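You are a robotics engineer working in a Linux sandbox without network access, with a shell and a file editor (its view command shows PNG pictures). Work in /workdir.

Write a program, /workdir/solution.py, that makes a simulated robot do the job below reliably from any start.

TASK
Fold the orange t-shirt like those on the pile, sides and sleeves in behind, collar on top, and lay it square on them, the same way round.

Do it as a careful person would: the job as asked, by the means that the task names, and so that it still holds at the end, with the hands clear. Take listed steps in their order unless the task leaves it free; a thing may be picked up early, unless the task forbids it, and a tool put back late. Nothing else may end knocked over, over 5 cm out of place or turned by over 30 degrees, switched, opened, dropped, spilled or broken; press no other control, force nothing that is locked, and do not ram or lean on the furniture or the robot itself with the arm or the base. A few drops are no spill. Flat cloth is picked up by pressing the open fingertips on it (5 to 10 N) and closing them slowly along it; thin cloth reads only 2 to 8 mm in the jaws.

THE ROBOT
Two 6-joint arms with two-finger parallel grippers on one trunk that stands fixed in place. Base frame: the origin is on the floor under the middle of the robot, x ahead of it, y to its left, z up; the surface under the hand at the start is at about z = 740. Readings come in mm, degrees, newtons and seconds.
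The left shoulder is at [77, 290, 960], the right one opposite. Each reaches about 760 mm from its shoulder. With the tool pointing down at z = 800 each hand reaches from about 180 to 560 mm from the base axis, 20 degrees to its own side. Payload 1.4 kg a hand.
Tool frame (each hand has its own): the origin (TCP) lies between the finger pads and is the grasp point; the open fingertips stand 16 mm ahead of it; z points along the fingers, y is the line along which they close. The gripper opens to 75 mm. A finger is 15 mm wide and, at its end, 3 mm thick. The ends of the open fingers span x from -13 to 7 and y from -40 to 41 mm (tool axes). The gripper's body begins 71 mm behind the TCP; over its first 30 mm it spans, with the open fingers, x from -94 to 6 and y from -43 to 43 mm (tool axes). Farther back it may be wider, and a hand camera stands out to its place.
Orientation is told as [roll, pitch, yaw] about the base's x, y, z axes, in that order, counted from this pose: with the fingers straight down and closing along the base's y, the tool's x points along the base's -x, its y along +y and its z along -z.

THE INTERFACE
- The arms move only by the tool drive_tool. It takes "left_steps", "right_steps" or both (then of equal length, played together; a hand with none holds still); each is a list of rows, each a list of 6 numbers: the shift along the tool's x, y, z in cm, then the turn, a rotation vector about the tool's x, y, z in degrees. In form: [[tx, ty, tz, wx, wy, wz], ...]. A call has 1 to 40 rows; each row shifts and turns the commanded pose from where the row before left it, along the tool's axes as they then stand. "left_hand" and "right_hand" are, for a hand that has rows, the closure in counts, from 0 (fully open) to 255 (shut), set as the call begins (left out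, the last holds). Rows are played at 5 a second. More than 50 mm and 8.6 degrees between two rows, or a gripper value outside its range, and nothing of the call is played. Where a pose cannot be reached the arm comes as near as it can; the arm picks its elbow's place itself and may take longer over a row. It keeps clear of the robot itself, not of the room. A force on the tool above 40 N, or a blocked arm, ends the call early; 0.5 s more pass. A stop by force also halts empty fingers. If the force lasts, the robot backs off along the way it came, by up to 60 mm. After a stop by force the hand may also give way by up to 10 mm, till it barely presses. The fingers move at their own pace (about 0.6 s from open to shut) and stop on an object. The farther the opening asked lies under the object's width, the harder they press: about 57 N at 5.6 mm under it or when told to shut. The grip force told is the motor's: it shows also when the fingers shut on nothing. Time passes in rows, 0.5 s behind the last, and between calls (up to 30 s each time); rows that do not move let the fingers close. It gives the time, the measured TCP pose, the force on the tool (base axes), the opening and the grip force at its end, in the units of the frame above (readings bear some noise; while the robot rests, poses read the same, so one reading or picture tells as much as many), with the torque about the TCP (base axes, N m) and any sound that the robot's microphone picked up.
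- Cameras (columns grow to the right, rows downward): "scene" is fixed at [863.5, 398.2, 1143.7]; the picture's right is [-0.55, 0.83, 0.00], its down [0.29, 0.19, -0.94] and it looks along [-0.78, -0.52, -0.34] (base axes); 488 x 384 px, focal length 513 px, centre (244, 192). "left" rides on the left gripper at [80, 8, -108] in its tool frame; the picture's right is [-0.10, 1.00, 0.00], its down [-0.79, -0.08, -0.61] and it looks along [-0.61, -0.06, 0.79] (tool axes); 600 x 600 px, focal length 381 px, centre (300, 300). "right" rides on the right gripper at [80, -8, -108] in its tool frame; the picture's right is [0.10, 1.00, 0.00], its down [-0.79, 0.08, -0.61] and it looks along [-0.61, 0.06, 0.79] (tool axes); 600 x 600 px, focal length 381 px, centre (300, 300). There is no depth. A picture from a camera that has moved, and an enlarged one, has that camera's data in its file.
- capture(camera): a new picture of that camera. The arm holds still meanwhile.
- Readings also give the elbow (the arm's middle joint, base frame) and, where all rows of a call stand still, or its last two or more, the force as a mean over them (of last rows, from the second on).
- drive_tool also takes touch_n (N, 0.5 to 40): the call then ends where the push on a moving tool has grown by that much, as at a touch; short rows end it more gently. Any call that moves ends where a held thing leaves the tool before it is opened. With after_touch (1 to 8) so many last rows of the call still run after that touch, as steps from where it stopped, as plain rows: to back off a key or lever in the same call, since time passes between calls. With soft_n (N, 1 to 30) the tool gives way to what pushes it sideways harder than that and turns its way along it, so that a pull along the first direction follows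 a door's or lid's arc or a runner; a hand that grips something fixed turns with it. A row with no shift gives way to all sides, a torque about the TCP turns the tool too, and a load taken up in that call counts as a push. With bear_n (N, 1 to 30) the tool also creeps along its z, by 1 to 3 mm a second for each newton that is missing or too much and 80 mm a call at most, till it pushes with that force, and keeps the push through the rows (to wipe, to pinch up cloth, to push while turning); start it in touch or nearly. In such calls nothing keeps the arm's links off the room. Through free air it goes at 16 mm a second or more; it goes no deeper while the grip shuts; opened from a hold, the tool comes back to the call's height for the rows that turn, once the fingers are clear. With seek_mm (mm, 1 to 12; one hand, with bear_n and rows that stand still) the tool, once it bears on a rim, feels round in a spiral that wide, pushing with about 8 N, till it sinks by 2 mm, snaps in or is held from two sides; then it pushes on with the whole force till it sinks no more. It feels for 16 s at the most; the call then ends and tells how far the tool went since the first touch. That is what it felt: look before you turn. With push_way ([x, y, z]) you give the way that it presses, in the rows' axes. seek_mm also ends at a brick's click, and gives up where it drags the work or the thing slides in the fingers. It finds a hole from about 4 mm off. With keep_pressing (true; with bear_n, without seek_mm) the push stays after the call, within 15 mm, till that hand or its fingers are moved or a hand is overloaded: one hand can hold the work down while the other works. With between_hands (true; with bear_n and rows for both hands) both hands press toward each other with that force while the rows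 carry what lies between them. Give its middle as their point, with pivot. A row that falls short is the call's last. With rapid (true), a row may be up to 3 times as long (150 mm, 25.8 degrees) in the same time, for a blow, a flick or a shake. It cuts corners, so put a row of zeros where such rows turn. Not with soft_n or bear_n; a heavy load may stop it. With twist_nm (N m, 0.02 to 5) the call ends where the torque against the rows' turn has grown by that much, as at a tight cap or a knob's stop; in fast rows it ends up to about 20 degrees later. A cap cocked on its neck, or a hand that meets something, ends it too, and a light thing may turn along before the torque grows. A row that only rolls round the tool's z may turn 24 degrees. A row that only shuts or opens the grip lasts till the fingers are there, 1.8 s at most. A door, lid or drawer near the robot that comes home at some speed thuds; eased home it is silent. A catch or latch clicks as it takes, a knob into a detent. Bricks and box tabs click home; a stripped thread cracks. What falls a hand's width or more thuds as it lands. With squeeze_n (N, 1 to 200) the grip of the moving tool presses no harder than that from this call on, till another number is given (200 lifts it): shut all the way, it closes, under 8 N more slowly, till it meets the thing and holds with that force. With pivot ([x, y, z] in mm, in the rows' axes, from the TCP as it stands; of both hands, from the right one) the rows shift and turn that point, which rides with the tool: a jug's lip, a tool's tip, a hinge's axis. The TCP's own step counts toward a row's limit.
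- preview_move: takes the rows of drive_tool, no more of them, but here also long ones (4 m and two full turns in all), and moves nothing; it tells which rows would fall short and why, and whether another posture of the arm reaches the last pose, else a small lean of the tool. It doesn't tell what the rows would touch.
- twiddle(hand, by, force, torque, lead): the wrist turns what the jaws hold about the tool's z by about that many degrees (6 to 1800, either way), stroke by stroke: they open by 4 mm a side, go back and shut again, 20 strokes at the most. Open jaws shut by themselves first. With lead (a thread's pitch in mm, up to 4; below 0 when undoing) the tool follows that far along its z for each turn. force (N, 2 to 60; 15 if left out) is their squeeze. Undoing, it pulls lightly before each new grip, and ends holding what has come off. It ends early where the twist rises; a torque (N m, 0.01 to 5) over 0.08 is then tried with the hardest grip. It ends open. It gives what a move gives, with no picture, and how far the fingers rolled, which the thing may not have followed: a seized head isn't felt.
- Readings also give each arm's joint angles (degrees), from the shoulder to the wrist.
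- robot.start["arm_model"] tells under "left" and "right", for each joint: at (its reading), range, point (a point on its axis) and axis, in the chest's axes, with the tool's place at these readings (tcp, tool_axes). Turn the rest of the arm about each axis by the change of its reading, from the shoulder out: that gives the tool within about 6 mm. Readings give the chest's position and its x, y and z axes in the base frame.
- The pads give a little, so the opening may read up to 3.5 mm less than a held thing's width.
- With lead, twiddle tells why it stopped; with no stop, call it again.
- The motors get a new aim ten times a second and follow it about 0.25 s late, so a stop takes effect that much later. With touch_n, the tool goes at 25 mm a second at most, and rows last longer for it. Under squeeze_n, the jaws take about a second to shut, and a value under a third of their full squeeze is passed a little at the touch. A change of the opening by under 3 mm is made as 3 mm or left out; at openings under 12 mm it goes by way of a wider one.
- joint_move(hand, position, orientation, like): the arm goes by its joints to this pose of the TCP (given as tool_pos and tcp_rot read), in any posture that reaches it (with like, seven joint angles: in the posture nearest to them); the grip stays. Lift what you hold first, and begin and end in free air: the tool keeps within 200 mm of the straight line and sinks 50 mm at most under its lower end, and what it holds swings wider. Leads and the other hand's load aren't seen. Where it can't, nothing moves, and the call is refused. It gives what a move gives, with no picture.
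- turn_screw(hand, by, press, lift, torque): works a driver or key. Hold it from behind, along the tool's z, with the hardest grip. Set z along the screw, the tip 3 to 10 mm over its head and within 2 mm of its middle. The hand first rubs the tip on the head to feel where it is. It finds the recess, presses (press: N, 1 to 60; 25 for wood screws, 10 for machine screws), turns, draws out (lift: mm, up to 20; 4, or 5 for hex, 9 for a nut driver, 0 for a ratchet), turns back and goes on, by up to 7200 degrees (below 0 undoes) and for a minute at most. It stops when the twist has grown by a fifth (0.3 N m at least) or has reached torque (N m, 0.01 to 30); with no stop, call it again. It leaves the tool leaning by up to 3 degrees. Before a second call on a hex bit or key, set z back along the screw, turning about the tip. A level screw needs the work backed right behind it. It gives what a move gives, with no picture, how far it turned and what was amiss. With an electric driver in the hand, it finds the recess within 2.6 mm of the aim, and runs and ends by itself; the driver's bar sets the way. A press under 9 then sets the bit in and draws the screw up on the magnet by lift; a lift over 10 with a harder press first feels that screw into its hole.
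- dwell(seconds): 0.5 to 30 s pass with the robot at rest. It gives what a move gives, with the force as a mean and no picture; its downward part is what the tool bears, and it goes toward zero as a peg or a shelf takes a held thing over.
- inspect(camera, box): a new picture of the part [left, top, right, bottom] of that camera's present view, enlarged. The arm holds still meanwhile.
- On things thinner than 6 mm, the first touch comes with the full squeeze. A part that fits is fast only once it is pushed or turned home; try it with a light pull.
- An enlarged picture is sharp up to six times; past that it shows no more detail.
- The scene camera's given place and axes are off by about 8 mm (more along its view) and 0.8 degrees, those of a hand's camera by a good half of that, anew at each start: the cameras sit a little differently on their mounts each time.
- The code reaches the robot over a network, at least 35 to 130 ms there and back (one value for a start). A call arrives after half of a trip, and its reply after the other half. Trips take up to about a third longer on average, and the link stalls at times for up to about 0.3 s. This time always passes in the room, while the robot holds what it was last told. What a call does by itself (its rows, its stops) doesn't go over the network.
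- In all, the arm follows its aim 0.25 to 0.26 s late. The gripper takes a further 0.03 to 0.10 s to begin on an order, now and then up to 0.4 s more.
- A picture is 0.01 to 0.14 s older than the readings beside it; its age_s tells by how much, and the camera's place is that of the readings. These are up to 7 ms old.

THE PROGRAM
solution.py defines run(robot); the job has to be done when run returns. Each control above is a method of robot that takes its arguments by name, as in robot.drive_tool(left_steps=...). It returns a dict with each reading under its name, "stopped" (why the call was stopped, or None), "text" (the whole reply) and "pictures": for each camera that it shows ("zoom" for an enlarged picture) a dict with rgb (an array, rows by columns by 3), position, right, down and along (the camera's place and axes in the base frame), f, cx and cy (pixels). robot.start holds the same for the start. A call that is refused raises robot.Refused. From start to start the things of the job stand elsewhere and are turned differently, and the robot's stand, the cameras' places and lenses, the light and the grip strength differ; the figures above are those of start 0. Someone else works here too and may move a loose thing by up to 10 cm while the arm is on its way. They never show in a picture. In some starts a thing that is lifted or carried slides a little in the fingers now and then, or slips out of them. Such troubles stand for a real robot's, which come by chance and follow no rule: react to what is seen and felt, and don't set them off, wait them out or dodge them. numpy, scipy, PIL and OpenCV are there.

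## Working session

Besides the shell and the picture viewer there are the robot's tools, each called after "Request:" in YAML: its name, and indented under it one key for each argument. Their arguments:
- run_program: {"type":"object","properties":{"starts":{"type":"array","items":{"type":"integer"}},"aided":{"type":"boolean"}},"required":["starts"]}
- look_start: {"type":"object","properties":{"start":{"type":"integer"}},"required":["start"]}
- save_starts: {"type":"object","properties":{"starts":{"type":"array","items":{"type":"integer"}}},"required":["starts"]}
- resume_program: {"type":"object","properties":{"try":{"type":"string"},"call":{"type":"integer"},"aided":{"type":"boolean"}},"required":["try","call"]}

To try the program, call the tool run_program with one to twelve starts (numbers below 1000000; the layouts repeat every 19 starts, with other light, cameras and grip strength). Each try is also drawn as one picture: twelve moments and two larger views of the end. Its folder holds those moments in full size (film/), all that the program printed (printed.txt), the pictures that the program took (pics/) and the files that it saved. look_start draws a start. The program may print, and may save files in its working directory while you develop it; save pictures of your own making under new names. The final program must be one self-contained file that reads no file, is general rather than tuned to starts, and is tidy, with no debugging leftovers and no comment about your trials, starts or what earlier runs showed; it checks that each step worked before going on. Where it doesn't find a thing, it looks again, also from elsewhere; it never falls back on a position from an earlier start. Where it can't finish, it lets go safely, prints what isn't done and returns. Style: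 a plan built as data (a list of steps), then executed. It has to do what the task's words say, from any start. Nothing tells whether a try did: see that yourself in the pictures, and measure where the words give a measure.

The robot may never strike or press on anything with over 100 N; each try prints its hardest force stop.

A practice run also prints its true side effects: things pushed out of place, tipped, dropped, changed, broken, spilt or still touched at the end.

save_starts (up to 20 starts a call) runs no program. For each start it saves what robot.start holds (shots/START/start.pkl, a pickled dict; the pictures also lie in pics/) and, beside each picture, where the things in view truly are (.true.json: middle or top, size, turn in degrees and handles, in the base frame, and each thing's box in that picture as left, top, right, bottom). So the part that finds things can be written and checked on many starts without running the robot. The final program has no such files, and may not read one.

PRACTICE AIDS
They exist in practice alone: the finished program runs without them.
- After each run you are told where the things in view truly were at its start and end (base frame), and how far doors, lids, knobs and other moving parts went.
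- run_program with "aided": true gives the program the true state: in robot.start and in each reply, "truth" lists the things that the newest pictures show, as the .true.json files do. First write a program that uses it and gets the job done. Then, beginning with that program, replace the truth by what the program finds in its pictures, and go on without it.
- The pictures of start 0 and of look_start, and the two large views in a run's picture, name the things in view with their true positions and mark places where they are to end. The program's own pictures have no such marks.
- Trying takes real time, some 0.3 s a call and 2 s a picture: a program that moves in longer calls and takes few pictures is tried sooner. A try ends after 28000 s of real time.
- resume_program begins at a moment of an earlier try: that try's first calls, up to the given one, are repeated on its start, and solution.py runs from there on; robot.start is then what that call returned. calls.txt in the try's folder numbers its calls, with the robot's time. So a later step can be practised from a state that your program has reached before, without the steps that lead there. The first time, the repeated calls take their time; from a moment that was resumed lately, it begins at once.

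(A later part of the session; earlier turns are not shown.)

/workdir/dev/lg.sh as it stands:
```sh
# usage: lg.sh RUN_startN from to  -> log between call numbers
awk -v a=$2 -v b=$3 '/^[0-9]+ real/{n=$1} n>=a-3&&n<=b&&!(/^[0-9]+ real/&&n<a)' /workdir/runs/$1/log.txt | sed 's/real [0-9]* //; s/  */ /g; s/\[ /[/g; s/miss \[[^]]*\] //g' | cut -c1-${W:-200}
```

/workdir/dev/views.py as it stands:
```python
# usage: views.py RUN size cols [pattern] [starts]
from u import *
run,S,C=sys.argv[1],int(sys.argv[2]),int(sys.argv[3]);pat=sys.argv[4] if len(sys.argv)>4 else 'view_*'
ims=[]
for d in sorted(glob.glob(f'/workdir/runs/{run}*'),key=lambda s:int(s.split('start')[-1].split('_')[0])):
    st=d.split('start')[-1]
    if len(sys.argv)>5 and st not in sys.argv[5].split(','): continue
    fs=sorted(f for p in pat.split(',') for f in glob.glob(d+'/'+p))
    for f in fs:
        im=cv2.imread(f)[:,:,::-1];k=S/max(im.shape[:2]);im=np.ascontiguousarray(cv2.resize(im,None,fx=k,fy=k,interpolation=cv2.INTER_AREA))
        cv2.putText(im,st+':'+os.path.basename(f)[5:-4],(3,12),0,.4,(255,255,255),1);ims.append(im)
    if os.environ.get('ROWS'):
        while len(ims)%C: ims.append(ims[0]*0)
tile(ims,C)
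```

View /workdir/pics/a.png

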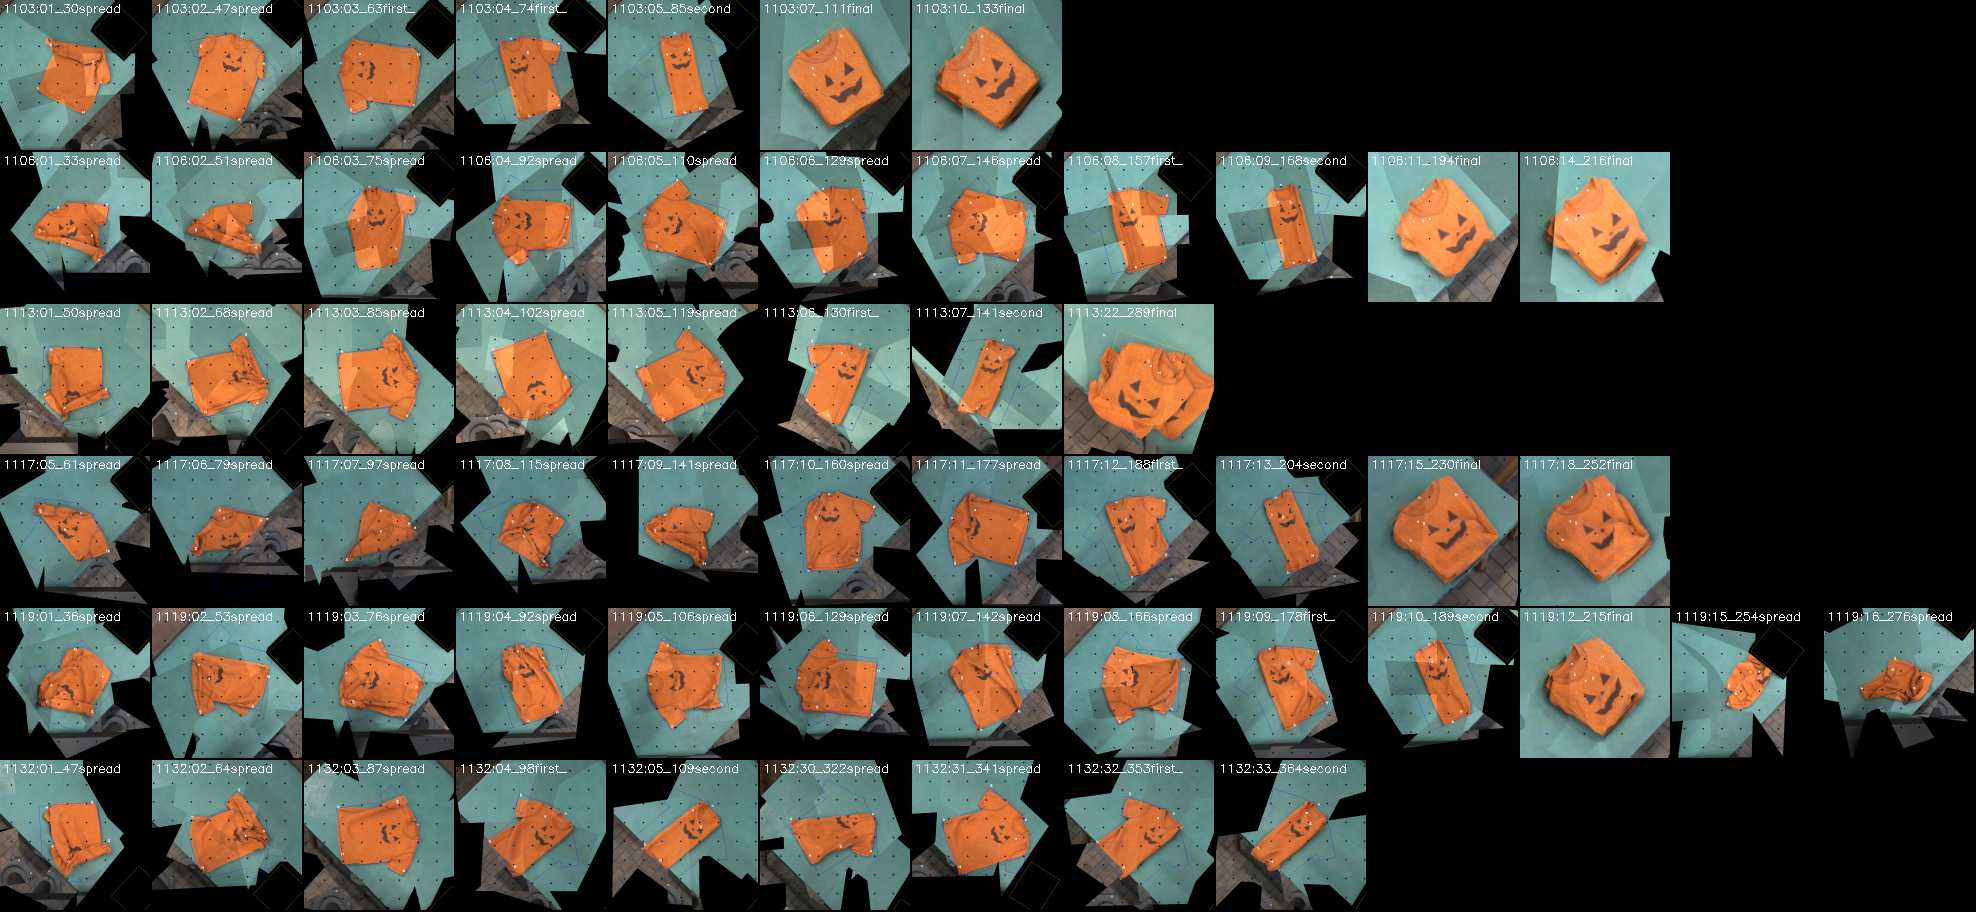

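```bash
cd /workdir; sh dev/lg.sh 041_start1113 141 172 | cut -c1-230; echo; sh dev/lg.sh 041_start1132 109 192 | grep -v '| l' | cut -c1-230; cd dev; ROWS=1 python3 views.py 041 190 10 'view_*slid*' 1113 1132
```

```text
LOOK 141 second mid [546.8 -132.4] -22 front 1 print 0.9 open 0.45 top 778.0 held [] band 1 
 ends [16. 412.] [12. 411.] [21. 414.] [10. 426.] [11. 421.] edges [-76. 81.] [-78. 80.] [-83. 77.] [-84. 81.] [-80. 84.] pr [142.8 11.7]
## slide_pile_nearer real 1247
GOAL [361.3 -298.8] -22
142 sim 279.2 | l18 [126 495 1066 71 25] F [1.4 1. 1.7] w 0.0 | r18 [47 -684 846 -38 43] F [0.9 2.4 1.1] w 0.0
143 sim 280.7 | r4 [77 -685 755 -38 43] F [-0.4 -1.2 0.1] w 0.0
144 sim 282.7 | r7 [100 -660 750 -38 44] F [-4.7 -4.3 3.2] w 0.0
145 sim 284.5 stopped in row 7 (right hand): the force on the tool passed its limit at 40 N (the reading | r11 [129 -633 752 -38 45] F [-0.2 0.2 1. ] w 0.0 stops so far: 1, the hardest at 40 N stopped
146 sim 289.4 | l21 [382 -62 1237 75 -63] F [-2.8 0.2 -2.9] w 75.0 | r21 [231 -479 1053 87 -29] F [-1. 0.7 0.3] w 74.5 stops so far: 1, the hardest at 40 N
147 joint_move 290.2 [233.7, -477.3, 1077.2] {'hand': 'right', 'position': [232.39631668122988, -477.55449139478526, 1080.7958635195837], 'orientation': [-19.37828387722327, 29.745896400681485, 75.828
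150 sim 294.2 | l12 [316 -140 1221 64 -59] F [1.8 -1.5 1.5] w 75.0 | r12 [88 -580 1059 -5 4] F [0.1 1.1 -2.4] w 74.5 stops so far: 1, the hardest at 40 N
PILEAT pushed [181.8 -478.8] -25.5 margin -71 off [50.4 90. ]
TROUBLE Trouble: a move was cut short: stopped in row 7 (right hand): the force on the tool passed its limit at 40 N (the readings are from after the stop); the commanded pose is now the measured one
153 sim 296.1 | l1 [313 -139 1228 64 -60] F [-1.3 1.4 -1.6] w 35.9 | r1 [88 -580 1059 -5 4] F [0.1 1. -0.7] w 35.7 stops so far: 1, the hardest at 40 N
154 sim 296.9 | l1 [313 -139 1228 64 -60] F [-1.5 0.9 -1.4] w 35.9 | r1 [88 -580 1059 -5 4] F [-0.2 1. -1.1] w 35.7 stops so far: 1, the hardest at 40 N
155 sim 302.2 | l23 [362 68 1201 86 -39] F [-1. -0.4 0. ] w 75.0 | r23 [326 -126 1158 166 -44] F [0.2 -0.8 -1. ] w 74.5 stops so far: 1, the hardest at 40 N
158 sim 305.2 | l5 [429 151 1093 105 -34] F [1.2 0.5 0.7] w 75.0 | r5 [409 35 1088 151 -13] F [-2.1 -1.8 -1.4] w 74.5 stops so far: 1, the hardest at 40 N
LOOK 160 slide_ mid [546.8 -131.3] -23 front 1 print 0.91 open 0.45 top 778.0 held [] band 1 
 ends [14. 409.] [7. 409.] [21. 417.] [12. 425.] [14. 420.] edges [-73. 81.] [-77. 81.] [-83. 80.] [-85. 81.] [-82. 84.] pr [140.1 8.1]
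## slide_pile_nearer real 1291
GOAL [366.8 -323.8] -23
161 sim 312.9 | l27 [128 497 1066 71 24] F [0.5 1.4 1.7] w 0.0 | r27 [112 -601 840 -23 43] F [0.6 1. 1.6] w 0.0 stops so far: 1, the hardest at 40 N
162 sim 314.3 | r4 [143 -595 768 -24 45] F [-1.1 -0.1 4.9] w 0.0 stops so far: 1, the hardest at 40 N
163 sim 316.7 | r9 [179 -565 764 -22 53] F [-4.4 -4.2 14.8] w 0.0 stops so far: 1, the hardest at 40 N
164 sim 319.3 | r10 [194 -514 763 -20 57] F [3.1 -1.2 9.8] w 0.0 stops so far: 1, the hardest at 40 N
165 sim 320.5 | r3 [149 -526 842 -23 44] F [1.1 0.6 -1.1] w 0.0 stops so far: 1, the hardest at 40 N
166 sim 325.0 | l19 [381 -66 1128 73 -53] F [-3.4 0.4 -0.8] w 75.0 | r19 [259 -413 1019 85 -17] F [1.2 -0.1 0. ] w 75.0 stops so far: 1, the hardest at 40 N
169 sim 327.0 | l2 [407 -112 1113 72 -53] F [-4.1 1.8 -2.1] w 75.0 | r2 [249 -425 1015 84 -21] F [0.9 0.2 1.2] w 75.0 stops so far: 1, the hardest at 40 N
172 sim 329.0 | l2 [374 -85 1097 72 -50] F [1. -0.8 1.2] w 75.0 | r2 [274 -428 1025 87 -31] F [0.1 -1.2 0.4] w 75.0 stops so far: 1, the hardest at 40 N
PILEAT pushed [181.8 -478.8] -25.5 margin -71 off [50.4 90. ]
TROUBLE Trouble: the pile is not to be seen

LOOK 109 second mid [535.6 -115.5] -51 front 1 print 0.97 open 0.48 top 773.0 held [] band 1 
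 ends [21. 401.] [15. 402.] [17. 412.] [18. 420.] [18. 421.] edges [-83. 80.] [-85. 84.] [-85. 86.] [-85. 88.] [-90. 85.] pr [162.1 -9.9]
## slide_pile_nearer real 935
GOAL [365.9 -297.3] -51
111 sim 236.4 | r4 [22 -640 757 -112 -9] F [0.1 0.3 0.7] w 0.0
112 sim 238.3 stopped in row 7 (right hand): the force on the tool passed its limit at 40 N (the reading | r7 [36 -632 752 -110 -3] F [0.5 0.2 0.1] w 0.0 stops so far: 1, the hardest at 40 N stopped i
114 joint_move 244.2 [97.3, -571.9, 1121.4] {'hand': 'right', 'position': [96.63323248523866, -570.8551471355096, 1124.3857584225261], 'orientation': [20.752575982225206, 21.8348982986023, 156.1513087
PILEAT pushed [133. -572.1] -40.5 margin -129 off [7.1 0.2]
TROUBLE Trouble: a move was cut short: stopped in row 7 (right hand): the force on the tool passed its limit at 40 N (the readings are from after the stop); the commanded pose is now the measured one
LOOK 121 slide_ mid [534.7 -113.7] -51 front 1 print 0.98 open 0.48 top 773.0 held [] band 1 
 ends [23. 401.] [18. 401.] [17. 411.] [17. 417.] [17. 419.] edges [-79. 80.] [-86. 83.] [-86. 86.] [-86. 88.] [-88. 86.] pr [161. -10.6]
## slide_pile_nearer real 963
GOAL [363. -302.1] -51
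123 sim 257.1 | r4 [31 -645 757 -110 -9] F [0.1 0.3 0.7] w 0.0 stops so far: 1, the hardest at 40 N
124 sim 259.1 | r7 [55 -621 748 -108 -2] F [-3.5 -3.2 1.5] w 0.0 stops so far: 1, the hardest at 40 N
125 sim 261.1 stopped in row 8 (right hand): the force on the tool passed its limit at 40 N (the reading | r11 [92 -590 749 -107 1] F [0.8 0.4 0.4] w 0.0 stops so far: 2, the hardest at 40 N stopped i
127 joint_move 266.2 [122.7, -550.9, 1096.4] {'hand': 'right', 'position': [122.09956824116688, -549.8651798643248, 1100.7051244957474], 'orientation': [22.93028828243489, 17.891285903312475, 166.2927
PILEAT pushed [186.2 -541. ] -44.5 margin -117 off [60.3 31.3]
TROUBLE Trouble: a move was cut short: stopped in row 8 (right hand): the force on the tool passed its limit at 40 N (the readings are from after the stop); the commanded pose is now the measured one
LOOK 134 slide_ mid [535. -114.1] -51 front 1 print 0.98 open 0.48 top 773.0 held [] band 1 
 ends [25. 406.] [19. 407.] [19. 412.] [18. 418.] [17. 420.] edges [-79. 80.] [-86. 83.] [-86. 86.] [-86. 88.] [-89. 86.] pr [161.5 -10.5]
## slide_pile_nearer real 991
GOAL [361.2 -296. ] -51
136 sim 279.3 | r4 [93 -619 756 -65 17] F [-0.6 0.8 0.2] w 0.0 stops so far: 2, the hardest at 40 N
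137 sim 280.9 stopped in row 6 (right hand): the force on the tool passed its limit at 40 N (the reading | r7 [106 -608 750 -65 19] F [-1.1 0.5 -0.2] w 0.0 stops so far: 3, the hardest at 40 N stopped
139 joint_move 286.3 [143.0, -532.0, 1107.2] {'hand': 'right', 'position': [143.22376819103016, -532.4489816172572, 1109.6154829909892], 'orientation': [-28.834807372084722, 12.246102599627731, 46.279
PILEAT pushed [206. -527.1] -40.5 margin -103 off [80.1 45.2]
TROUBLE Trouble: a move was cut short: stopped in row 6 (right hand): the force on the tool passed its limit at 40 N (the readings are from after the stop); the commanded pose is now the measured one
LOOK 149 slide_ mid [535.5 -114. ] -51 front 1 print 0.98 open 0.48 top 773.0 held [] band 1 
 ends [22. 406.] [17. 407.] [19. 412.] [17. 418.] [16. 420.] edges [-81. 81.] [-84. 85.] [-85. 83.] [-85. 86.] [-88. 85.] pr [160.7 -12.1]
## slide_pile_nearer real 1022
GOAL [366. -297.1] -51
151 sim 305.6 | r4 [106 -602 756 -29 43] F [-0.4 0.1 -0.2] w 0.0 stops so far: 3, the hardest at 40 N
152 sim 307.4 stopped in row 7 (right hand): the force on the tool passed its limit at 40 N (the reading | r7 [124 -580 749 -29 43] F [-0.3 0.2 0.3] w 0.0 stops so far: 4, the hardest at 40 N stopped 
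154 joint_move 312.2 [210.4, -517.1, 1056.4] {'hand': 'right', 'position': [209.40459356610285, -516.7617249431696, 1060.8137742050467], 'orientation': [-23.797598789901127, 14.02765050083299, 35.0369
PILEAT pushed [236. -499.9] -49.0 margin -100 off [110.1 72.4]
TROUBLE Trouble: a move was cut short: stopped in row 7 (right hand): the force on the tool passed its limit at 40 N (the readings are from after the stop); the commanded pose is now the measured one
LOOK 161 slide_ mid [535.5 -114.9] -51 front 1 print 0.98 open 0.48 top 773.0 held [] band 1 
 ends [22. 407.] [16. 408.] [19. 413.] [19. 414.] [17. 420.] edges [-82. 81.] [-84. 84.] [-84. 84.] [-85. 87.] [-88. 85.] pr [162.1 -11.1]
## slide_pile_nearer real 1050
GOAL [361. -289.9] -51
163 sim 327.7 | r4 [159 -596 757 -29 43] F [-0.1 0.6 0.8] w 0.0 stops so far: 4, the hardest at 40 N
164 sim 329.3 stopped in row 6 (right hand): the force on the tool passed its limit at 40 N (the reading | r7 [174 -584 750 -29 44] F [0. 1. 0.1] w 0.0 stops so far: 5, the hardest at 40 N stopped in 
166 joint_move 334.7 [326.5, -424.2, 1072.3] {'hand': 'right', 'position': [325.86732915579836, -424.99918606682144, 1076.259098252933], 'orientation': [-15.441383119141273, 25.43687408451922, 81.8599
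PILEAT pushed [262.2 -466. ] -44.5 margin -70 off [136.3 106.3]
TROUBLE Trouble: a move was cut short: stopped in row 6 (right hand): the force on the tool passed its limit at 40 N (the readings are from after the stop); the commanded pose is now the measured one
LOOK 176 slide_ mid [535.2 -115.1] -51 front 1 print 0.98 open 0.48 top 773.0 held [] band 1 
 ends [22. 406.] [16. 407.] [19. 413.] [18. 420.] [18. 421.] edges [-81. 82.] [-85. 84.] [-85. 84.] [-85. 87.] [-89. 85.] pr [162.2 -9.9]
## slide_pile_nearer real 1085
GOAL [362.2 -296. ] -51
178 sim 352.7 | r4 [172 -546 761 -11 43] F [-2.6 -2.5 3.3] w 0.0 stops so far: 5, the hardest at 40 N
179 sim 354.8 | r8 [208 -510 756 -11 47] F [-2.7 -3.1 6. ] w 0.0 stops so far: 5, the hardest at 40 N
180 sim 357.4 | r10 [223 -460 743 -9 49] F [2. 0.9 2.6] w 0.0 stops so far: 5, the hardest at 40 N
181 sim 358.6 | r3 [190 -486 842 -11 43] F [0.3 -0.1 -2.1] w 0.0 stops so far: 5, the hardest at 40 N
PILEAT pushed [349.2 -419. ] -65.0 margin -87 off [223.3 153.3]
## slide_pile_nearer real 1110
GOAL [344.2 -284. ] -51
186 sim 370.4 | r4 [386 -553 758 -63 -9] F [-0.8 -0.1 0.5] w 0.0 stops so far: 5, the hardest at 40 N
187 sim 372.3 | r7 [385 -501 744 -63 -8] F [1. -2.5 0.9] w 0.0 stops so far: 5, the hardest at 40 N
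188 sim 374.9 | r10 [379 -462 748 -63 -9] F [-0.5 1.3 0.7] w 0.0 stops so far: 5, the hardest at 40 N
189 sim 376.1 | r3 [359 -481 845 -63 -10] F [0.5 -0.4 -1.4] w 0.0 stops so far: 5, the hardest at 40 N
PILEAT pushed [316.5 -334.3] -55.0 margin -2 off [190.6 238. ]
## slide_pile_nearer real 1132
GOAL [356.5 -284.3] -51
```

View /workdir/pics/a.png

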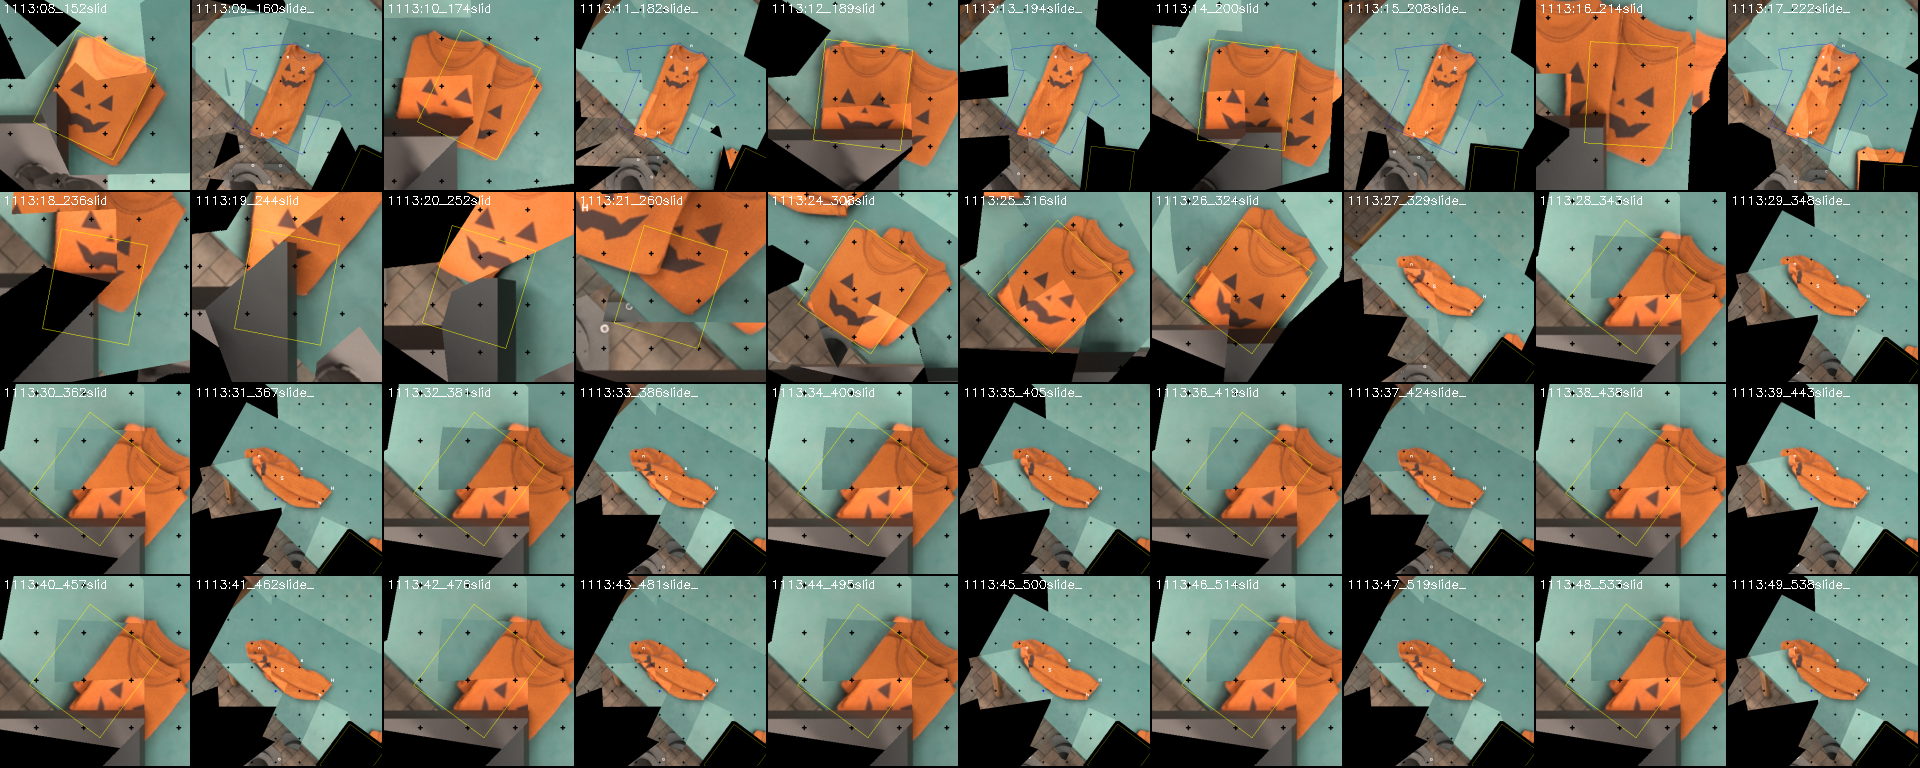

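```bash
cd /workdir; for r in 034 035 036 037 038 039 040 041; do for d in runs/${r}_*; do n=${d##*start}; grep -h '^PACKET' $d/log.txt 2>/dev/null | sed "s/^/L$((n%19)) $r $n /" ; done; done | tr -s ' ' | sort -V | cut -c1-130; cat dev/t40.py
```

```text
L0 034 1007 PACKET True rise 34 [ 3.3 -9.1] -8.0 out 22 collar/right [ 5.4 21. ] fold/left [ 3.8 21.7]
L0 035 1026 PACKET 1.05 rise 37 [ 8.5 -7.1] -0.5 out 21 collar/right [-7. 20.9] fold/left [4.5 8.3]
L0 038 1045 PACKET 0.9 rise 38 [ 0.9 -4.6] -6.5 out 18 collar/right [-4.4 10.6] fold/left [ 6.7 17.9]
L0 039 1064 PACKET 1.0 rise 36 [ 8.8 -0.2] 2.0 out 16 collar/right [-1.5 15.8] fold/left [9.2 3.3]
L1 034 1008 PACKET True rise 45 [-8.8 -9.5] -2.5 out 19 collar/right [12.1 18.5] fold/left [ 3.1 18. ]
L1 035 1027 PACKET 1.03 rise 38 [-2.2 7.7] -2.5 out 21 collar/right [10.7 5.9] fold/left [11.2 20.7]
L1 038 1046 PACKET 0.86 rise 41 [-1.7 -9.2] -2.5 out 17 collar/right [ 1. 17.2] fold/left [ 9.9 11.6]
L1 039 1065 PACKET 0.84 rise 36 [ 2.4 -9.8] -4.5 out 15 collar/right [-7.2 10.7] fold/left [15. 12.9]
L1 039 1065 PACKET 1.03 rise 37 [ 2.5 -9.9] -4.5 out 21 collar/right [-4. 15.4] fold/left [20.6 12. ]
L1 041 1103 PACKET 0.7 rise 35 [5.3 0.1] -6.5 out 14 collar/right [-1.6 10.8] fold/left [13.7 11.6]
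L1 041 1103 PACKET 0.85 rise 34 [4.4 0.3] -6.5 out 17 collar/right [-0.3 11.4] fold/left [16.9 12.6]
L2 035 1028 PACKET 1.41 rise 33 [-23.3 -25.1] 2.0 out 28 collar/right [ 6.8 15.6] fold/left [28.1 -5.8]
L2 039 1066 PACKET 0.79 rise 37 [-19.1 17.5] 0.0 out 16 collar/right [12.1 -0.8] fold/left [ 7.2 15.7]
L2 040 1085 PACKET 0.57 rise 35 [-8.5 -1.1] -5.5 out 10 collar/right [10.2 4.6] fold/left [8.1 2.1]
L3 034 1010 PACKET True rise 31 [-22.5 -11.5] 5.5 out 19 collar/right [15.1 7.1] fold/left [ 4.5 18.9]
L3 035 1029 PACKET 0.78 rise 39 [-21.2 -0.8] -6.0 out 15 collar/right [ 8. -0.6] fold/left [ 4.7 15.4]
L3 038 1048 PACKET 0.78 rise 32 [-0. -2.6] -1.0 out 11 collar/right [-3.5 5.7] fold/left [10.5 0.5]
L4 035 1030 PACKET 1.9 rise 54 [-4.6 29.3] 3.0 out 38 collar/right [-10.5 -6.2] fold/left [ 8.9 37.9]
L4 038 1049 PACKET 0.76 rise 37 [-6.8 -7.2] -2.5 out 15 collar/right [-0.4 14.6] fold/left [15.3 5.1]
L4 040 1087 PACKET 1.24 rise 35 [ 9. -20.4] -7.0 out 23 collar/right [-8.2 19.1] fold/left [23.3 2.7]
L4 041 1106 PACKET 1.02 rise 39 [10.5 -9.8] -6.5 out 20 collar/right [-5.6 17.4] fold/left [14.2 20.3]
L4 041 1106 PACKET 1.15 rise 40 [14. -8.9] -6.5 out 23 collar/right [-8.9 22.9] fold/left [18.3 17.7]
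L5 035 1031 PACKET 0.91 rise 39 [ -5.2 -13.4] -2.0 out 7 collar/right [1.5 0.2] fold/left [4.2 6.8]
L6 034 1013 PACKET False rise 35 [ 20.7 -25.2] -19.0 out 30 collar/right [-7.5 30.4] fold/left [23. -0.1]
L7 035 1033 PACKET 1.22 rise 33 [-14.1 -15.9] -3.5 out 12 collar/right [ 8. 12.2] fold/left [3.9 3.7]
L9 034 1016 PACKET True rise 31 [-22.1 2.7] 0.5 out 25 collar/right [23.9 21.2] fold/left [ 8.8 24.9]
L9 035 1035 PACKET 0.71 rise 38 [-14.7 5.7] -2.0 out 9 collar/right [8.2 1.8] fold/left [8.9 2.4]
L10 035 1036 PACKET 1.42 rise 38 [ -5.6 -18.7] -4.0 out 15 collar/right [3.5 1.9] fold/left [ 5.9 14.8]
L10 038 1055 PACKET 1.18 rise 46 [14.2 1.1] 0.5 out 11 collar/right [-12.5 -1.3] fold/left [ 6.7 11.3]
L10 039 1074 PACKET 1.6 rise 41 [10.3 -5.2] 8.0 out 18 collar/right [-9.7 5. ] fold/left [18.4 17.1]
L10 040 1093 PACKET 0.62 rise 37 [-5.8 -0.2] 1.5 out 12 collar/right [ 1.4 -1.9] fold/left [ 6.5 12.1]
L11 041 1113 PACKET 5.24 rise 31 [ 20.4 -15.5] -26.0 out 105 collar/right [-14.1 104.7] fold/left [39.6 29.7]
L12 034 1019 PACKET True rise 36 [-20.1 -8.6] -6.5 out 19 collar/right [14.8 19.3] fold/left [ 4.6 18.6]
L15 041 1117 PACKET 1.01 rise 33 [-16. -5.] -6.0 out 20 collar/right [ 8. 20.3] fold/left [ 9.2 18.9]
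L15 041 1117 PACKET 1.42 rise 34 [-15. -5.] -6.0 out 28 collar/right [ 5.1 28.4] fold/left [12.1 12.8]
L16 034 1023 PACKET True rise 37 [ 8.2 22.5] 11.5 out 19 collar/right [ 3. 12.9] fold/left [13.6 19.2]
L16 039 1080 PACKET 0.53 rise 34 [-9.2 -8.1] 2.5 out 11 collar/right [10.5 6.8] fold/left [6.7 1.3]
L17 035 1043 PACKET 1.32 rise 45 [4.9 4.9] -7.0 out 26 collar/right [-6.3 23.6] fold/left [ 1.8 26.4]
L17 038 1062 PACKET 1.31 rise 40 [ 6.8 -0.2] -3.0 out 26 collar/right [-6.8 26.2] fold/left [12.1 13.3]
L17 040 1100 PACKET 1.1 rise 40 [10.9 -8.2] -6.0 out 22 collar/right [-8.2 22. ] fold/left [21.7 2.9]
L17 040 1100 PACKET 1.23 rise 40 [10.6 -8.4] -7.0 out 25 collar/right [-6.9 24.7] fold/left [20.7 6.6]
L17 041 1119 PACKET 1.05 rise 39 [12.8 14.1] 4.0 out 21 collar/right [-2.4 7.5] fold/left [ 9.8 21. ]
L18 034 1025 PACKET True rise 36 [-18.7 -8.8] -1.5 out 27 collar/right [17.7 4.5] fold/left [ 3.8 27.1]
from fake import *
import fake,sys
class Stop(BaseException): pass
def pk(s,rig,*a):
    print('CARRY',round(float(s.cost),1),s.pinches)
    for i in s.marks: print('   ',*[np.round(stance_of(h,t[i])).astype(int) for h,t in s.tracks.items()])
    raise Stop
Carry.pick_up=pk
job,_,_=load_state(sys.argv[1],int(sys.argv[2]))
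job.measure_pile=lambda *a:None
try: getattr(job,sys.argv[3])()
except Stop: pass
```

```bash
cd /workdir; for s in 1103 1106 1117 1119; do echo == $s; awk '/## *and_lay/{f=1} f{print} /^PACKET/{if(f)exit}' runs/041_start$s/log.txt | tr -s ' ' | sed 's/real [0-9]* sim [0-9.]*//' | cut -c1-190 | head -22; done
```

```text
== 1103
## and_lay real 913
93  | l3 [ 419 116 1147 99 -36] miss [ 0 -1 0] F [-1.3 0.1 -1.3] w 74.6 | r3 [ 339 -340 1203 -148 -49] miss [-2 -1 0] F [ 0.7 -0.4 1.1] w 74.6
CARRY cost 37.2 [(1, ('left', 'right'))]
 [484 191 741 -92 44] [508 89 741 88 44]
 [484 194 851 -77 55] [509 86 851 102 54]
 [ 483 196 1006 -77 67] [ 509 84 1006 92 80]
 [ 687 -42 1045 -53 80] [ 756 -134 1045 62 86]
 [ 687 -42 1023 -47 75] [ 756 -134 1023 62 86]
 [690 -39 997 -46 75] [ 759 -132 997 62 86]
 [622 -90 917 -53 62] [ 690 -182 917 66 62]
 [ 562 -134 841 -53 55] [ 630 -227 841 67 44]
 [ 532 -156 803 -53 55] [ 600 -249 803 82 44]
96  | l29 [484 190 798 -92 44] miss [ 0 0 -3] F [0.4 0. 2.1] w 67.6 | r29 [506 90 797 88 44] miss [ 2 -1 -2] F [-4.1 -1.5 1. ] w 67.6
97  | l1 [483 190 766 -92 44] miss [ 1 1 -1] F [0.2 0.9 0. ] w 67.6 | r1 [508 91 768 88 44] miss [ 0 -2 -4] F [-3.4 -2.2 1.6] w 67.6
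98  | l4 [482 198 744 -92 44] miss [ -6 2 -18] F [-1.2 1.8 6.9] w 67.6 | r4 [509 86 748 89 45] miss [-12 -16 -36] F [-1.3 -1.3 6.2] w 67.6
99  | l1 [485 195 744 -92 45] miss [ -9 6 -18] F [-0.3 0.5 6.1] w 5.7 | r1 [512 90 748 89 46] miss [-16 -20 -36] F [-0.9 -0.6 6.7] w 6.8
100  | l2 [484 191 750 -92 45] miss [1 0 1] F [2.5 0.9 0. ] w 5.7 | r2 [510 91 757 89 45] miss [-2 -2 -6] F [-3.5 -1.5 0.6] w 6.8
PINCH 68 l5.7 r6.8
PICKED [5.7, 6.8]
101  | l12 [ 481 192 1001 -78 67] miss [3 4 5] F [ 2.1 -0.2 -0.7] w 5.7 | r12 [506 86 997 93 79] miss [ 3 -2 8] F [ 0.3 1.3 -0.3] w 6.5
102  | l14 [ 685 -42 1023 -47 75] miss [2 0 0] F [ 2. -1.1 1.1] w 5.7 | r14 [ 750 -127 1025 64 86] miss [ 6 -7 -1] F [-1.1 0.4 0.2] w 6.5
103  | l14 [ 538 -158 811 -54 56] miss [-4 1 -7] F [ 0.8 -0.9 0.3] w 5.7 | r14 [ 605 -247 803 82 45] miss [-3 -4 -1] F [ 2.2 -0.2 1.1] w 6.2
== 1106
## and_lay real 1698
176  | l3 [ 420 152 1215 98 -45] miss [0 0 0] F [ 0.5 -0.3 1.8] w 74.9 | r3 [ 360 -35 1182 164 -43] miss [1 2 2] F [1. 1.6 1.3] w 74.9
CARRY cost 45.0 [(1, ('left', 'right'))]
 [472 201 741 -90 44] [500 98 741 90 44]
 [472 204 851 -75 55] [501 95 851 104 54]
 [ 471 206 1006 -75 67] [ 502 93 1006 95 80]
 [ 655 -21 1047 -46 75] [ 743 -99 1047 56 96]
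 [ 655 -21 1025 -46 75] [ 743 -99 1025 56 96]
 [658 -18 999 -46 75] [745 -96 999 56 96]
 [601 -82 919 -43 62] [ 689 -159 919 61 86]
 [ 552 -138 843 -41 55] [ 639 -216 843 64 67]
 [ 527 -166 805 -41 55] [ 615 -243 805 64 55]
179  | l23 [474 205 798 -89 44] miss [-1 -4 -2] F [0. 0.3 0.6] w 67.9 | r23 [501 97 800 90 44] miss [-1 1 -3] F [-2.3 -2.1 0.3] w 67.9
180  | l1 [473 206 766 -90 44] miss [-1 -4 0] F [ 0.7 -0.1 0.8] w 67.9 | r1 [500 97 768 90 44] miss [ 0 1 -3] F [-0.6 -0.8 0.3] w 67.9
181  | l4 [472 206 743 -90 44] miss [-10 0 -15] F [-1.5 0.8 6.4] w 67.9 | r4 [498 94 744 90 45] miss [ -9 -12 -31] F [-0.6 -1.4 5.1] w 67.9
182  | l1 [476 204 743 -90 44] miss [-14 2 -16] F [0.1 0.1 5.2] w 7.7 | r1 [502 100 744 91 46] miss [-13 -18 -31] F [-0.8 -1.1 6.2] w 5.0
183  | l2 [474 202 750 -90 45] miss [-1 -1 1] F [ 0.2 0.8 -0.4] w 5.3 | r2 [500 101 755 91 45] miss [ 0 -3 -4] F [ 1.2 1. -1.1] w 5.0
PINCH 68 l5.3 r5.0
PICKED [5.3, 5.0]
184  | l12 [ 471 204 1003 -75 67] miss [0 2 3] F [ 0.4 -1.6 -1.4] w 5.0 | r12 [495 97 999 95 80] miss [ 6 -4 8] F [ 3.1 2.7 -0.6] w 5.0
185  | l13 [ 654 -21 1025 -47 75] miss [1 0 0] F [-0.7 0.8 0. ] w 5.0 | r13 [ 735 -91 1019 58 96] miss [ 8 -8 5] F [0.6 1.1 0.3] w 4.8
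186  | l13 [ 534 -168 817 -42 57] miss [ -5 2 -12] F [-0.5 1.1 1.2] w 4.8 | r13 [ 613 -238 813 65 56] miss [ 3 -7 -3] F [-3.9 1.6 0.4] w 4.8
== 1117
## and_lay real 1843
212  | l3 [ 416 206 1185 113 -40] miss [ 0 2 -1] F [0.5 0.1 0.8] w 74.9 | r3 [ 339 -34 1237 167 -43] miss [0 3 0] F [0.8 1.6 0.7] w 74.9
CARRY cost 37.1 [(1, ('left', 'right'))]
 [420 228 741 -82 44] [463 128 741 83 44]
 [419 231 851 -67 55] [464 125 851 98 55]
 [ 418 233 1006 -67 67] [ 465 123 1006 103 80]
 [ 644 79 1047 -51 75] [ 727 -6 1047 56 96]
 [ 644 79 1025 -46 67] [ 727 -6 1025 56 96]
 [647 82 999 -46 67] [730 -3 999 56 96]
 [586 23 919 -46 55] [668 -62 919 80 75]
 [532 -29 843 -46 55] [ 614 -115 843 74 55]
 [505 -55 805 -46 44] [ 588 -140 805 89 55]
215  | l25 [419 226 795 -82 44] miss [1 2 1] F [0.2 0.4 0.7] w 67.9 | r25 [466 125 798 98 44] miss [-3 3 -1] F [-0.6 -0.6 -0.2] w 67.9
216  | l3 [418 226 764 -82 44] miss [2 2 1] F [0.4 0.2 0.3] w 67.9 | r3 [463 124 761 83 44] miss [0 4 4] F [-1.3 -0.4 0.2] w 67.9
217  | l4 [417 231 744 -82 45] miss [ -5 7 -13] F [-1.3 0.8 7.3] w 67.9 | r4 [461 124 745 83 44] miss [-10 -11 -29] F [-2.1 -1.8 5.6] w 67.9
218  | l1 [425 230 743 -83 46] miss [-13 8 -12] F [-0.4 0.2 6.3] w 5.3 | r1 [459 128 746 83 45] miss [ -9 -15 -29] F [-1.9 -1.4 6.1] w 5.0
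219  | l2 [423 224 752 -82 45] miss [-3 3 0] F [ 0. 1.1 -0.2] w 5.3 | r2 [459 129 749 83 45] miss [ 4 -1 2] F [-0.3 -0.1 -0.9] w 5.0
PINCH 68 l5.3 r5.0
PICKED [5.3, 5.0]
220  | l11 [ 417 232 1002 -67 67] miss [1 0 4] F [-1.3 -1.6 -1. ] w 5.0 | r11 [462 123 999 102 79] miss [3 0 7] F [ 3.3 2.7 -1.2] w 4.8
221  | l13 [ 642 77 1023 -46 67] miss [2 2 1] F [-1.1 0.2 -0.5] w 5.0 | r13 [ 724 -4 1018 59 95] miss [ 3 -2 6] F [-2.1 0.9 -0.4] w 4.6
222  | l15 [509 -55 809 -47 45] miss [ 0 1 -3] F [-2.9 2.5 0.8] w 5.0 | r15 [ 592 -144 813 89 55] miss [-2 2 -2] F [-4.9 0.7 0.7] w 4.3
== 1119
## and_lay real 1830
197  | l3 [ 487 152 1210 101 -44] miss [-3 -4 -1] F [-3.1 -0.9 -2.5] w 75.0 | r3 [ 368 -17 1200 169 -43] miss [0 0 2] F [0.5 2.8 1.9] w 74.8
CARRY cost 44.7 [(1, ('left', 'right'))]
 [442 178 739 -82 44] [483 82 739 98 44]
 [441 181 849 -67 55] [484 80 849 113 54]
 [ 440 183 1004 -67 67] [ 485 78 1004 103 80]
 [ 662 -12 1043 -45 75] [ 747 -88 1043 56 96]
 [ 662 -12 1021 -45 75] [ 747 -88 1021 56 96]
 [665 -9 995 -45 75] [750 -85 995 57 96]
 [608 -73 915 -42 62] [ 694 -148 915 62 86]
 [ 559 -129 839 -41 55] [ 644 -205 839 64 67]
 [ 534 -157 801 -41 55] [ 619 -232 801 64 55]
200  | l23 [443 181 793 -82 44] miss [-1 -3 1] F [-0.9 -0.7 1.4] w 68.0 | r23 [485 83 798 98 44] miss [-2 -1 -3] F [-2.5 -1.2 0.2] w 68.0
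201  | l1 [442 182 761 -82 44] miss [ 0 -4 2] F [ 0.7 0.8 -0.5] w 68.0 | r1 [483 83 768 98 44] miss [ 0 -1 -4] F [-1.5 -0.7 1.3] w 68.0
202  | l4 [442 183 740 -82 44] miss [-11 1 -12] F [-3. 1.8 5.9] w 68.0 | r4 [480 79 743 98 45] miss [ -7 -14 -31] F [-0.9 -1.7 6.9] w 68.0
203  | l1 [449 181 740 -82 45] miss [-18 3 -12] F [-0.6 0.2 5.5] w 4.4 | r1 [479 81 743 99 46] miss [ -6 -15 -30] F [-1.7 -0.8 6.7] w 6.2
204  | l2 [445 177 747 -82 45] miss [-3 1 2] F [ 2.6 -0.1 -1.1] w 4.4 | r2 [478 83 748 98 45] miss [ 5 -1 2] F [ 2.9 2.4 -1.2] w 6.0
PINCH 68 l4.4 r6.0
PICKED [4.4, 6.0]
205  | l11 [ 439 183 1000 -67 67] miss [ 1 -1 4] F [ 1.1 -0.5 -1.2] w 4.2 | r11 [481 79 999 103 80] miss [ 4 -1 5] F [ 0.6 0.6 -0.7] w 6.0
206  | l13 [ 661 -11 1023 -46 75] miss [ 1 -1 -2] F [-0.4 0.5 1.7] w 4.2 | r13 [ 742 -84 1016 58 95] miss [ 5 -4 5] F [-2.6 -0.2 -0.4] w 4.4
207  | l13 [ 537 -156 807 -42 57] miss [-4 1 -8] F [ 1.6 -1.3 0.4] w 4.2 | r13 [ 617 -226 809 64 56] miss [ 2 -5 -2] F [-2. 1.7 0.1] w 4.4
```

```bash
cd /workdir; f(){ d=$1; shift; for c in "$@"; do grep "^$c real" runs/$d/log.txt | sed 's/real [0-9]*//; s/stops so far.*//; s/(right hand): the force.*reading//' | tr -s ' '; done; }; f 041_start1132 111 112 123 124 125 136 137 151 152 178 179 180 186 187 188; echo; f 041_start1113 143 144 145; echo;  f 041_start1117 20 21 22 27 28 29 34 35 36; sed -n '110,113p' runs/041_start1132/calls.txt | cut -c1-900; grep "^112 real" runs/041_start1132/log.txt; ls runs/041_start1132/film | head -20
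```

```text
111 sim 236.4 | r4 [ 22 -640 757 -112 -9] miss [ 0 -2 0] F [0.1 0.3 0.7] w 0.0
112 sim 238.3 stopped in row 7 | r7 [ 36 -632 752 -110 -3] miss [25 31 -6] F [0.5 0.2 0.1] w 0.0 
123 sim 257.1 | r4 [ 31 -645 757 -110 -9] miss [ 1 0 -1] F [0.1 0.3 0.7] w 0.0 
124 sim 259.1 | r7 [ 55 -621 748 -108 -2] miss [16 19 -2] F [-3.5 -3.2 1.5] w 0.0 
125 sim 261.1 stopped in row 8 | r11 [ 92 -590 749 -107 1] miss [11 24 -4] F [0.8 0.4 0.4] w 0.0 
136 sim 279.3 | r4 [ 93 -619 756 -65 17] miss [ 1 -1 0] F [-0.6 0.8 0.2] w 0.0 
137 sim 280.9 stopped in row 6 | r7 [ 106 -608 750 -65 19] miss [23 34 -3] F [-1.1 0.5 -0.2] w 0.0 
151 sim 305.6 | r4 [ 106 -602 756 -29 43] miss [2 0 0] F [-0.4 0.1 -0.2] w 0.0 
152 sim 307.4 stopped in row 7 | r7 [ 124 -580 749 -29 43] miss [18 25 -3] F [-0.3 0.2 0.3] w 0.0 
178 sim 352.7 | r4 [ 172 -546 761 -11 43] miss [ 1 0 -4] F [-2.6 -2.5 3.3] w 0.0 
179 sim 354.8 | r8 [ 208 -510 756 -11 47] miss [ -5 12 -14] F [-2.7 -3.1 6. ] w 0.0 
180 sim 357.4 | r10 [ 223 -460 743 -9 49] miss [-13 -1 -10] F [2. 0.9 2.6] w 0.0 
186 sim 370.4 | r4 [ 386 -553 758 -63 -9] miss [ 2 0 -1] F [-0.8 -0.1 0.5] w 0.0 
187 sim 372.3 | r7 [ 385 -501 744 -63 -8] miss [-1 5 1] F [ 1. -2.5 0.9] w 0.0 
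188 sim 374.9 | r10 [ 379 -462 748 -63 -9] miss [0 0 0] F [-0.5 1.3 0.7] w 0.0 

143 sim 280.7 | r4 [ 77 -685 755 -38 43] miss [-2 -1 0] F [-0.4 -1.2 0.1] w 0.0
144 sim 282.7 | r7 [ 100 -660 750 -38 44] miss [11 16 -5] F [-4.7 -4.3 3.2] w 0.0
145 sim 284.5 stopped in row 7 | r11 [ 129 -633 752 -38 45] miss [ 13 27 -12] F [-0.2 0.2 1. ] w 0.0 

20 sim 41.3 | l4 [664 249 758 17 25] miss [ 0 0 -3] F [-3.8 0. 1.7] w 0.0
21 sim 43.5 | l8 [649 209 743 17 26] miss [ -7 -13 0] F [3. 2. 0.5] w 0.0
22 sim 46.3 | l11 [626 157 749 16 26] miss [-2 1 -4] F [-2. -1. -0.3] w 0.0
27 sim 62.0 | l29 [494 145 845 36 17] miss [ 0 -1 0] F [ 0.1 1.1 -0.6] w 0.0 | r29 [ 131 -498 1063 -70 24] miss [ 0 1 -2] F [ 0.4 -1. 0.9] w 0.0
28 sim 63.4 | l4 [515 130 754 36 17] miss [ 2 -1 1] F [-1.4 0.7 1.4] w 0.0
29 sim 65.4 | l7 [550 84 746 36 18] miss [ 2 -2 0] F [-0.9 0.3 1. ] w 0.0
35 sim 77.0 | l13 [503 60 844 26 24] miss [ 3 0 -2] F [-0.7 0.7 0.8] w 0.0 | r13 [ 130 -496 1062 -70 24] miss [ 2 -1 -1] F [-0.3 -0.8 0.3] w 0.0
36 sim 78.4 | l4 [527 40 756 26 25] miss [ 2 -1 -1] F [-0.8 0.8 1.2] w 0.0
110 235.1 s drive_tool
111 236.4 s drive_tool
112 238.3 s drive_tool
113 243.5 s drive_tool
112 real 947 sim 238.3 stopped in row 7 (right hand): the force on the tool passed its limit at 40 N (the reading | r7 [  36 -632  752 -110   -3] miss [25 31 -6] F [0.5 0.2 0.1] w 0.0 stops so far: 1, the hardest at 40 N stopped in row 7 (right hand): the force on the tool passed its limit at 40 N (the readings are from after the stop); the commanded pose is now the measured one
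00_0s.png
01_27s.png
02_74s.png
03_120s.png
04_158s.png
05_207s.png
06_265s.png
07_329s.png
08_414s.png
09_573s.png
10_715s.png
11_877s.png
```

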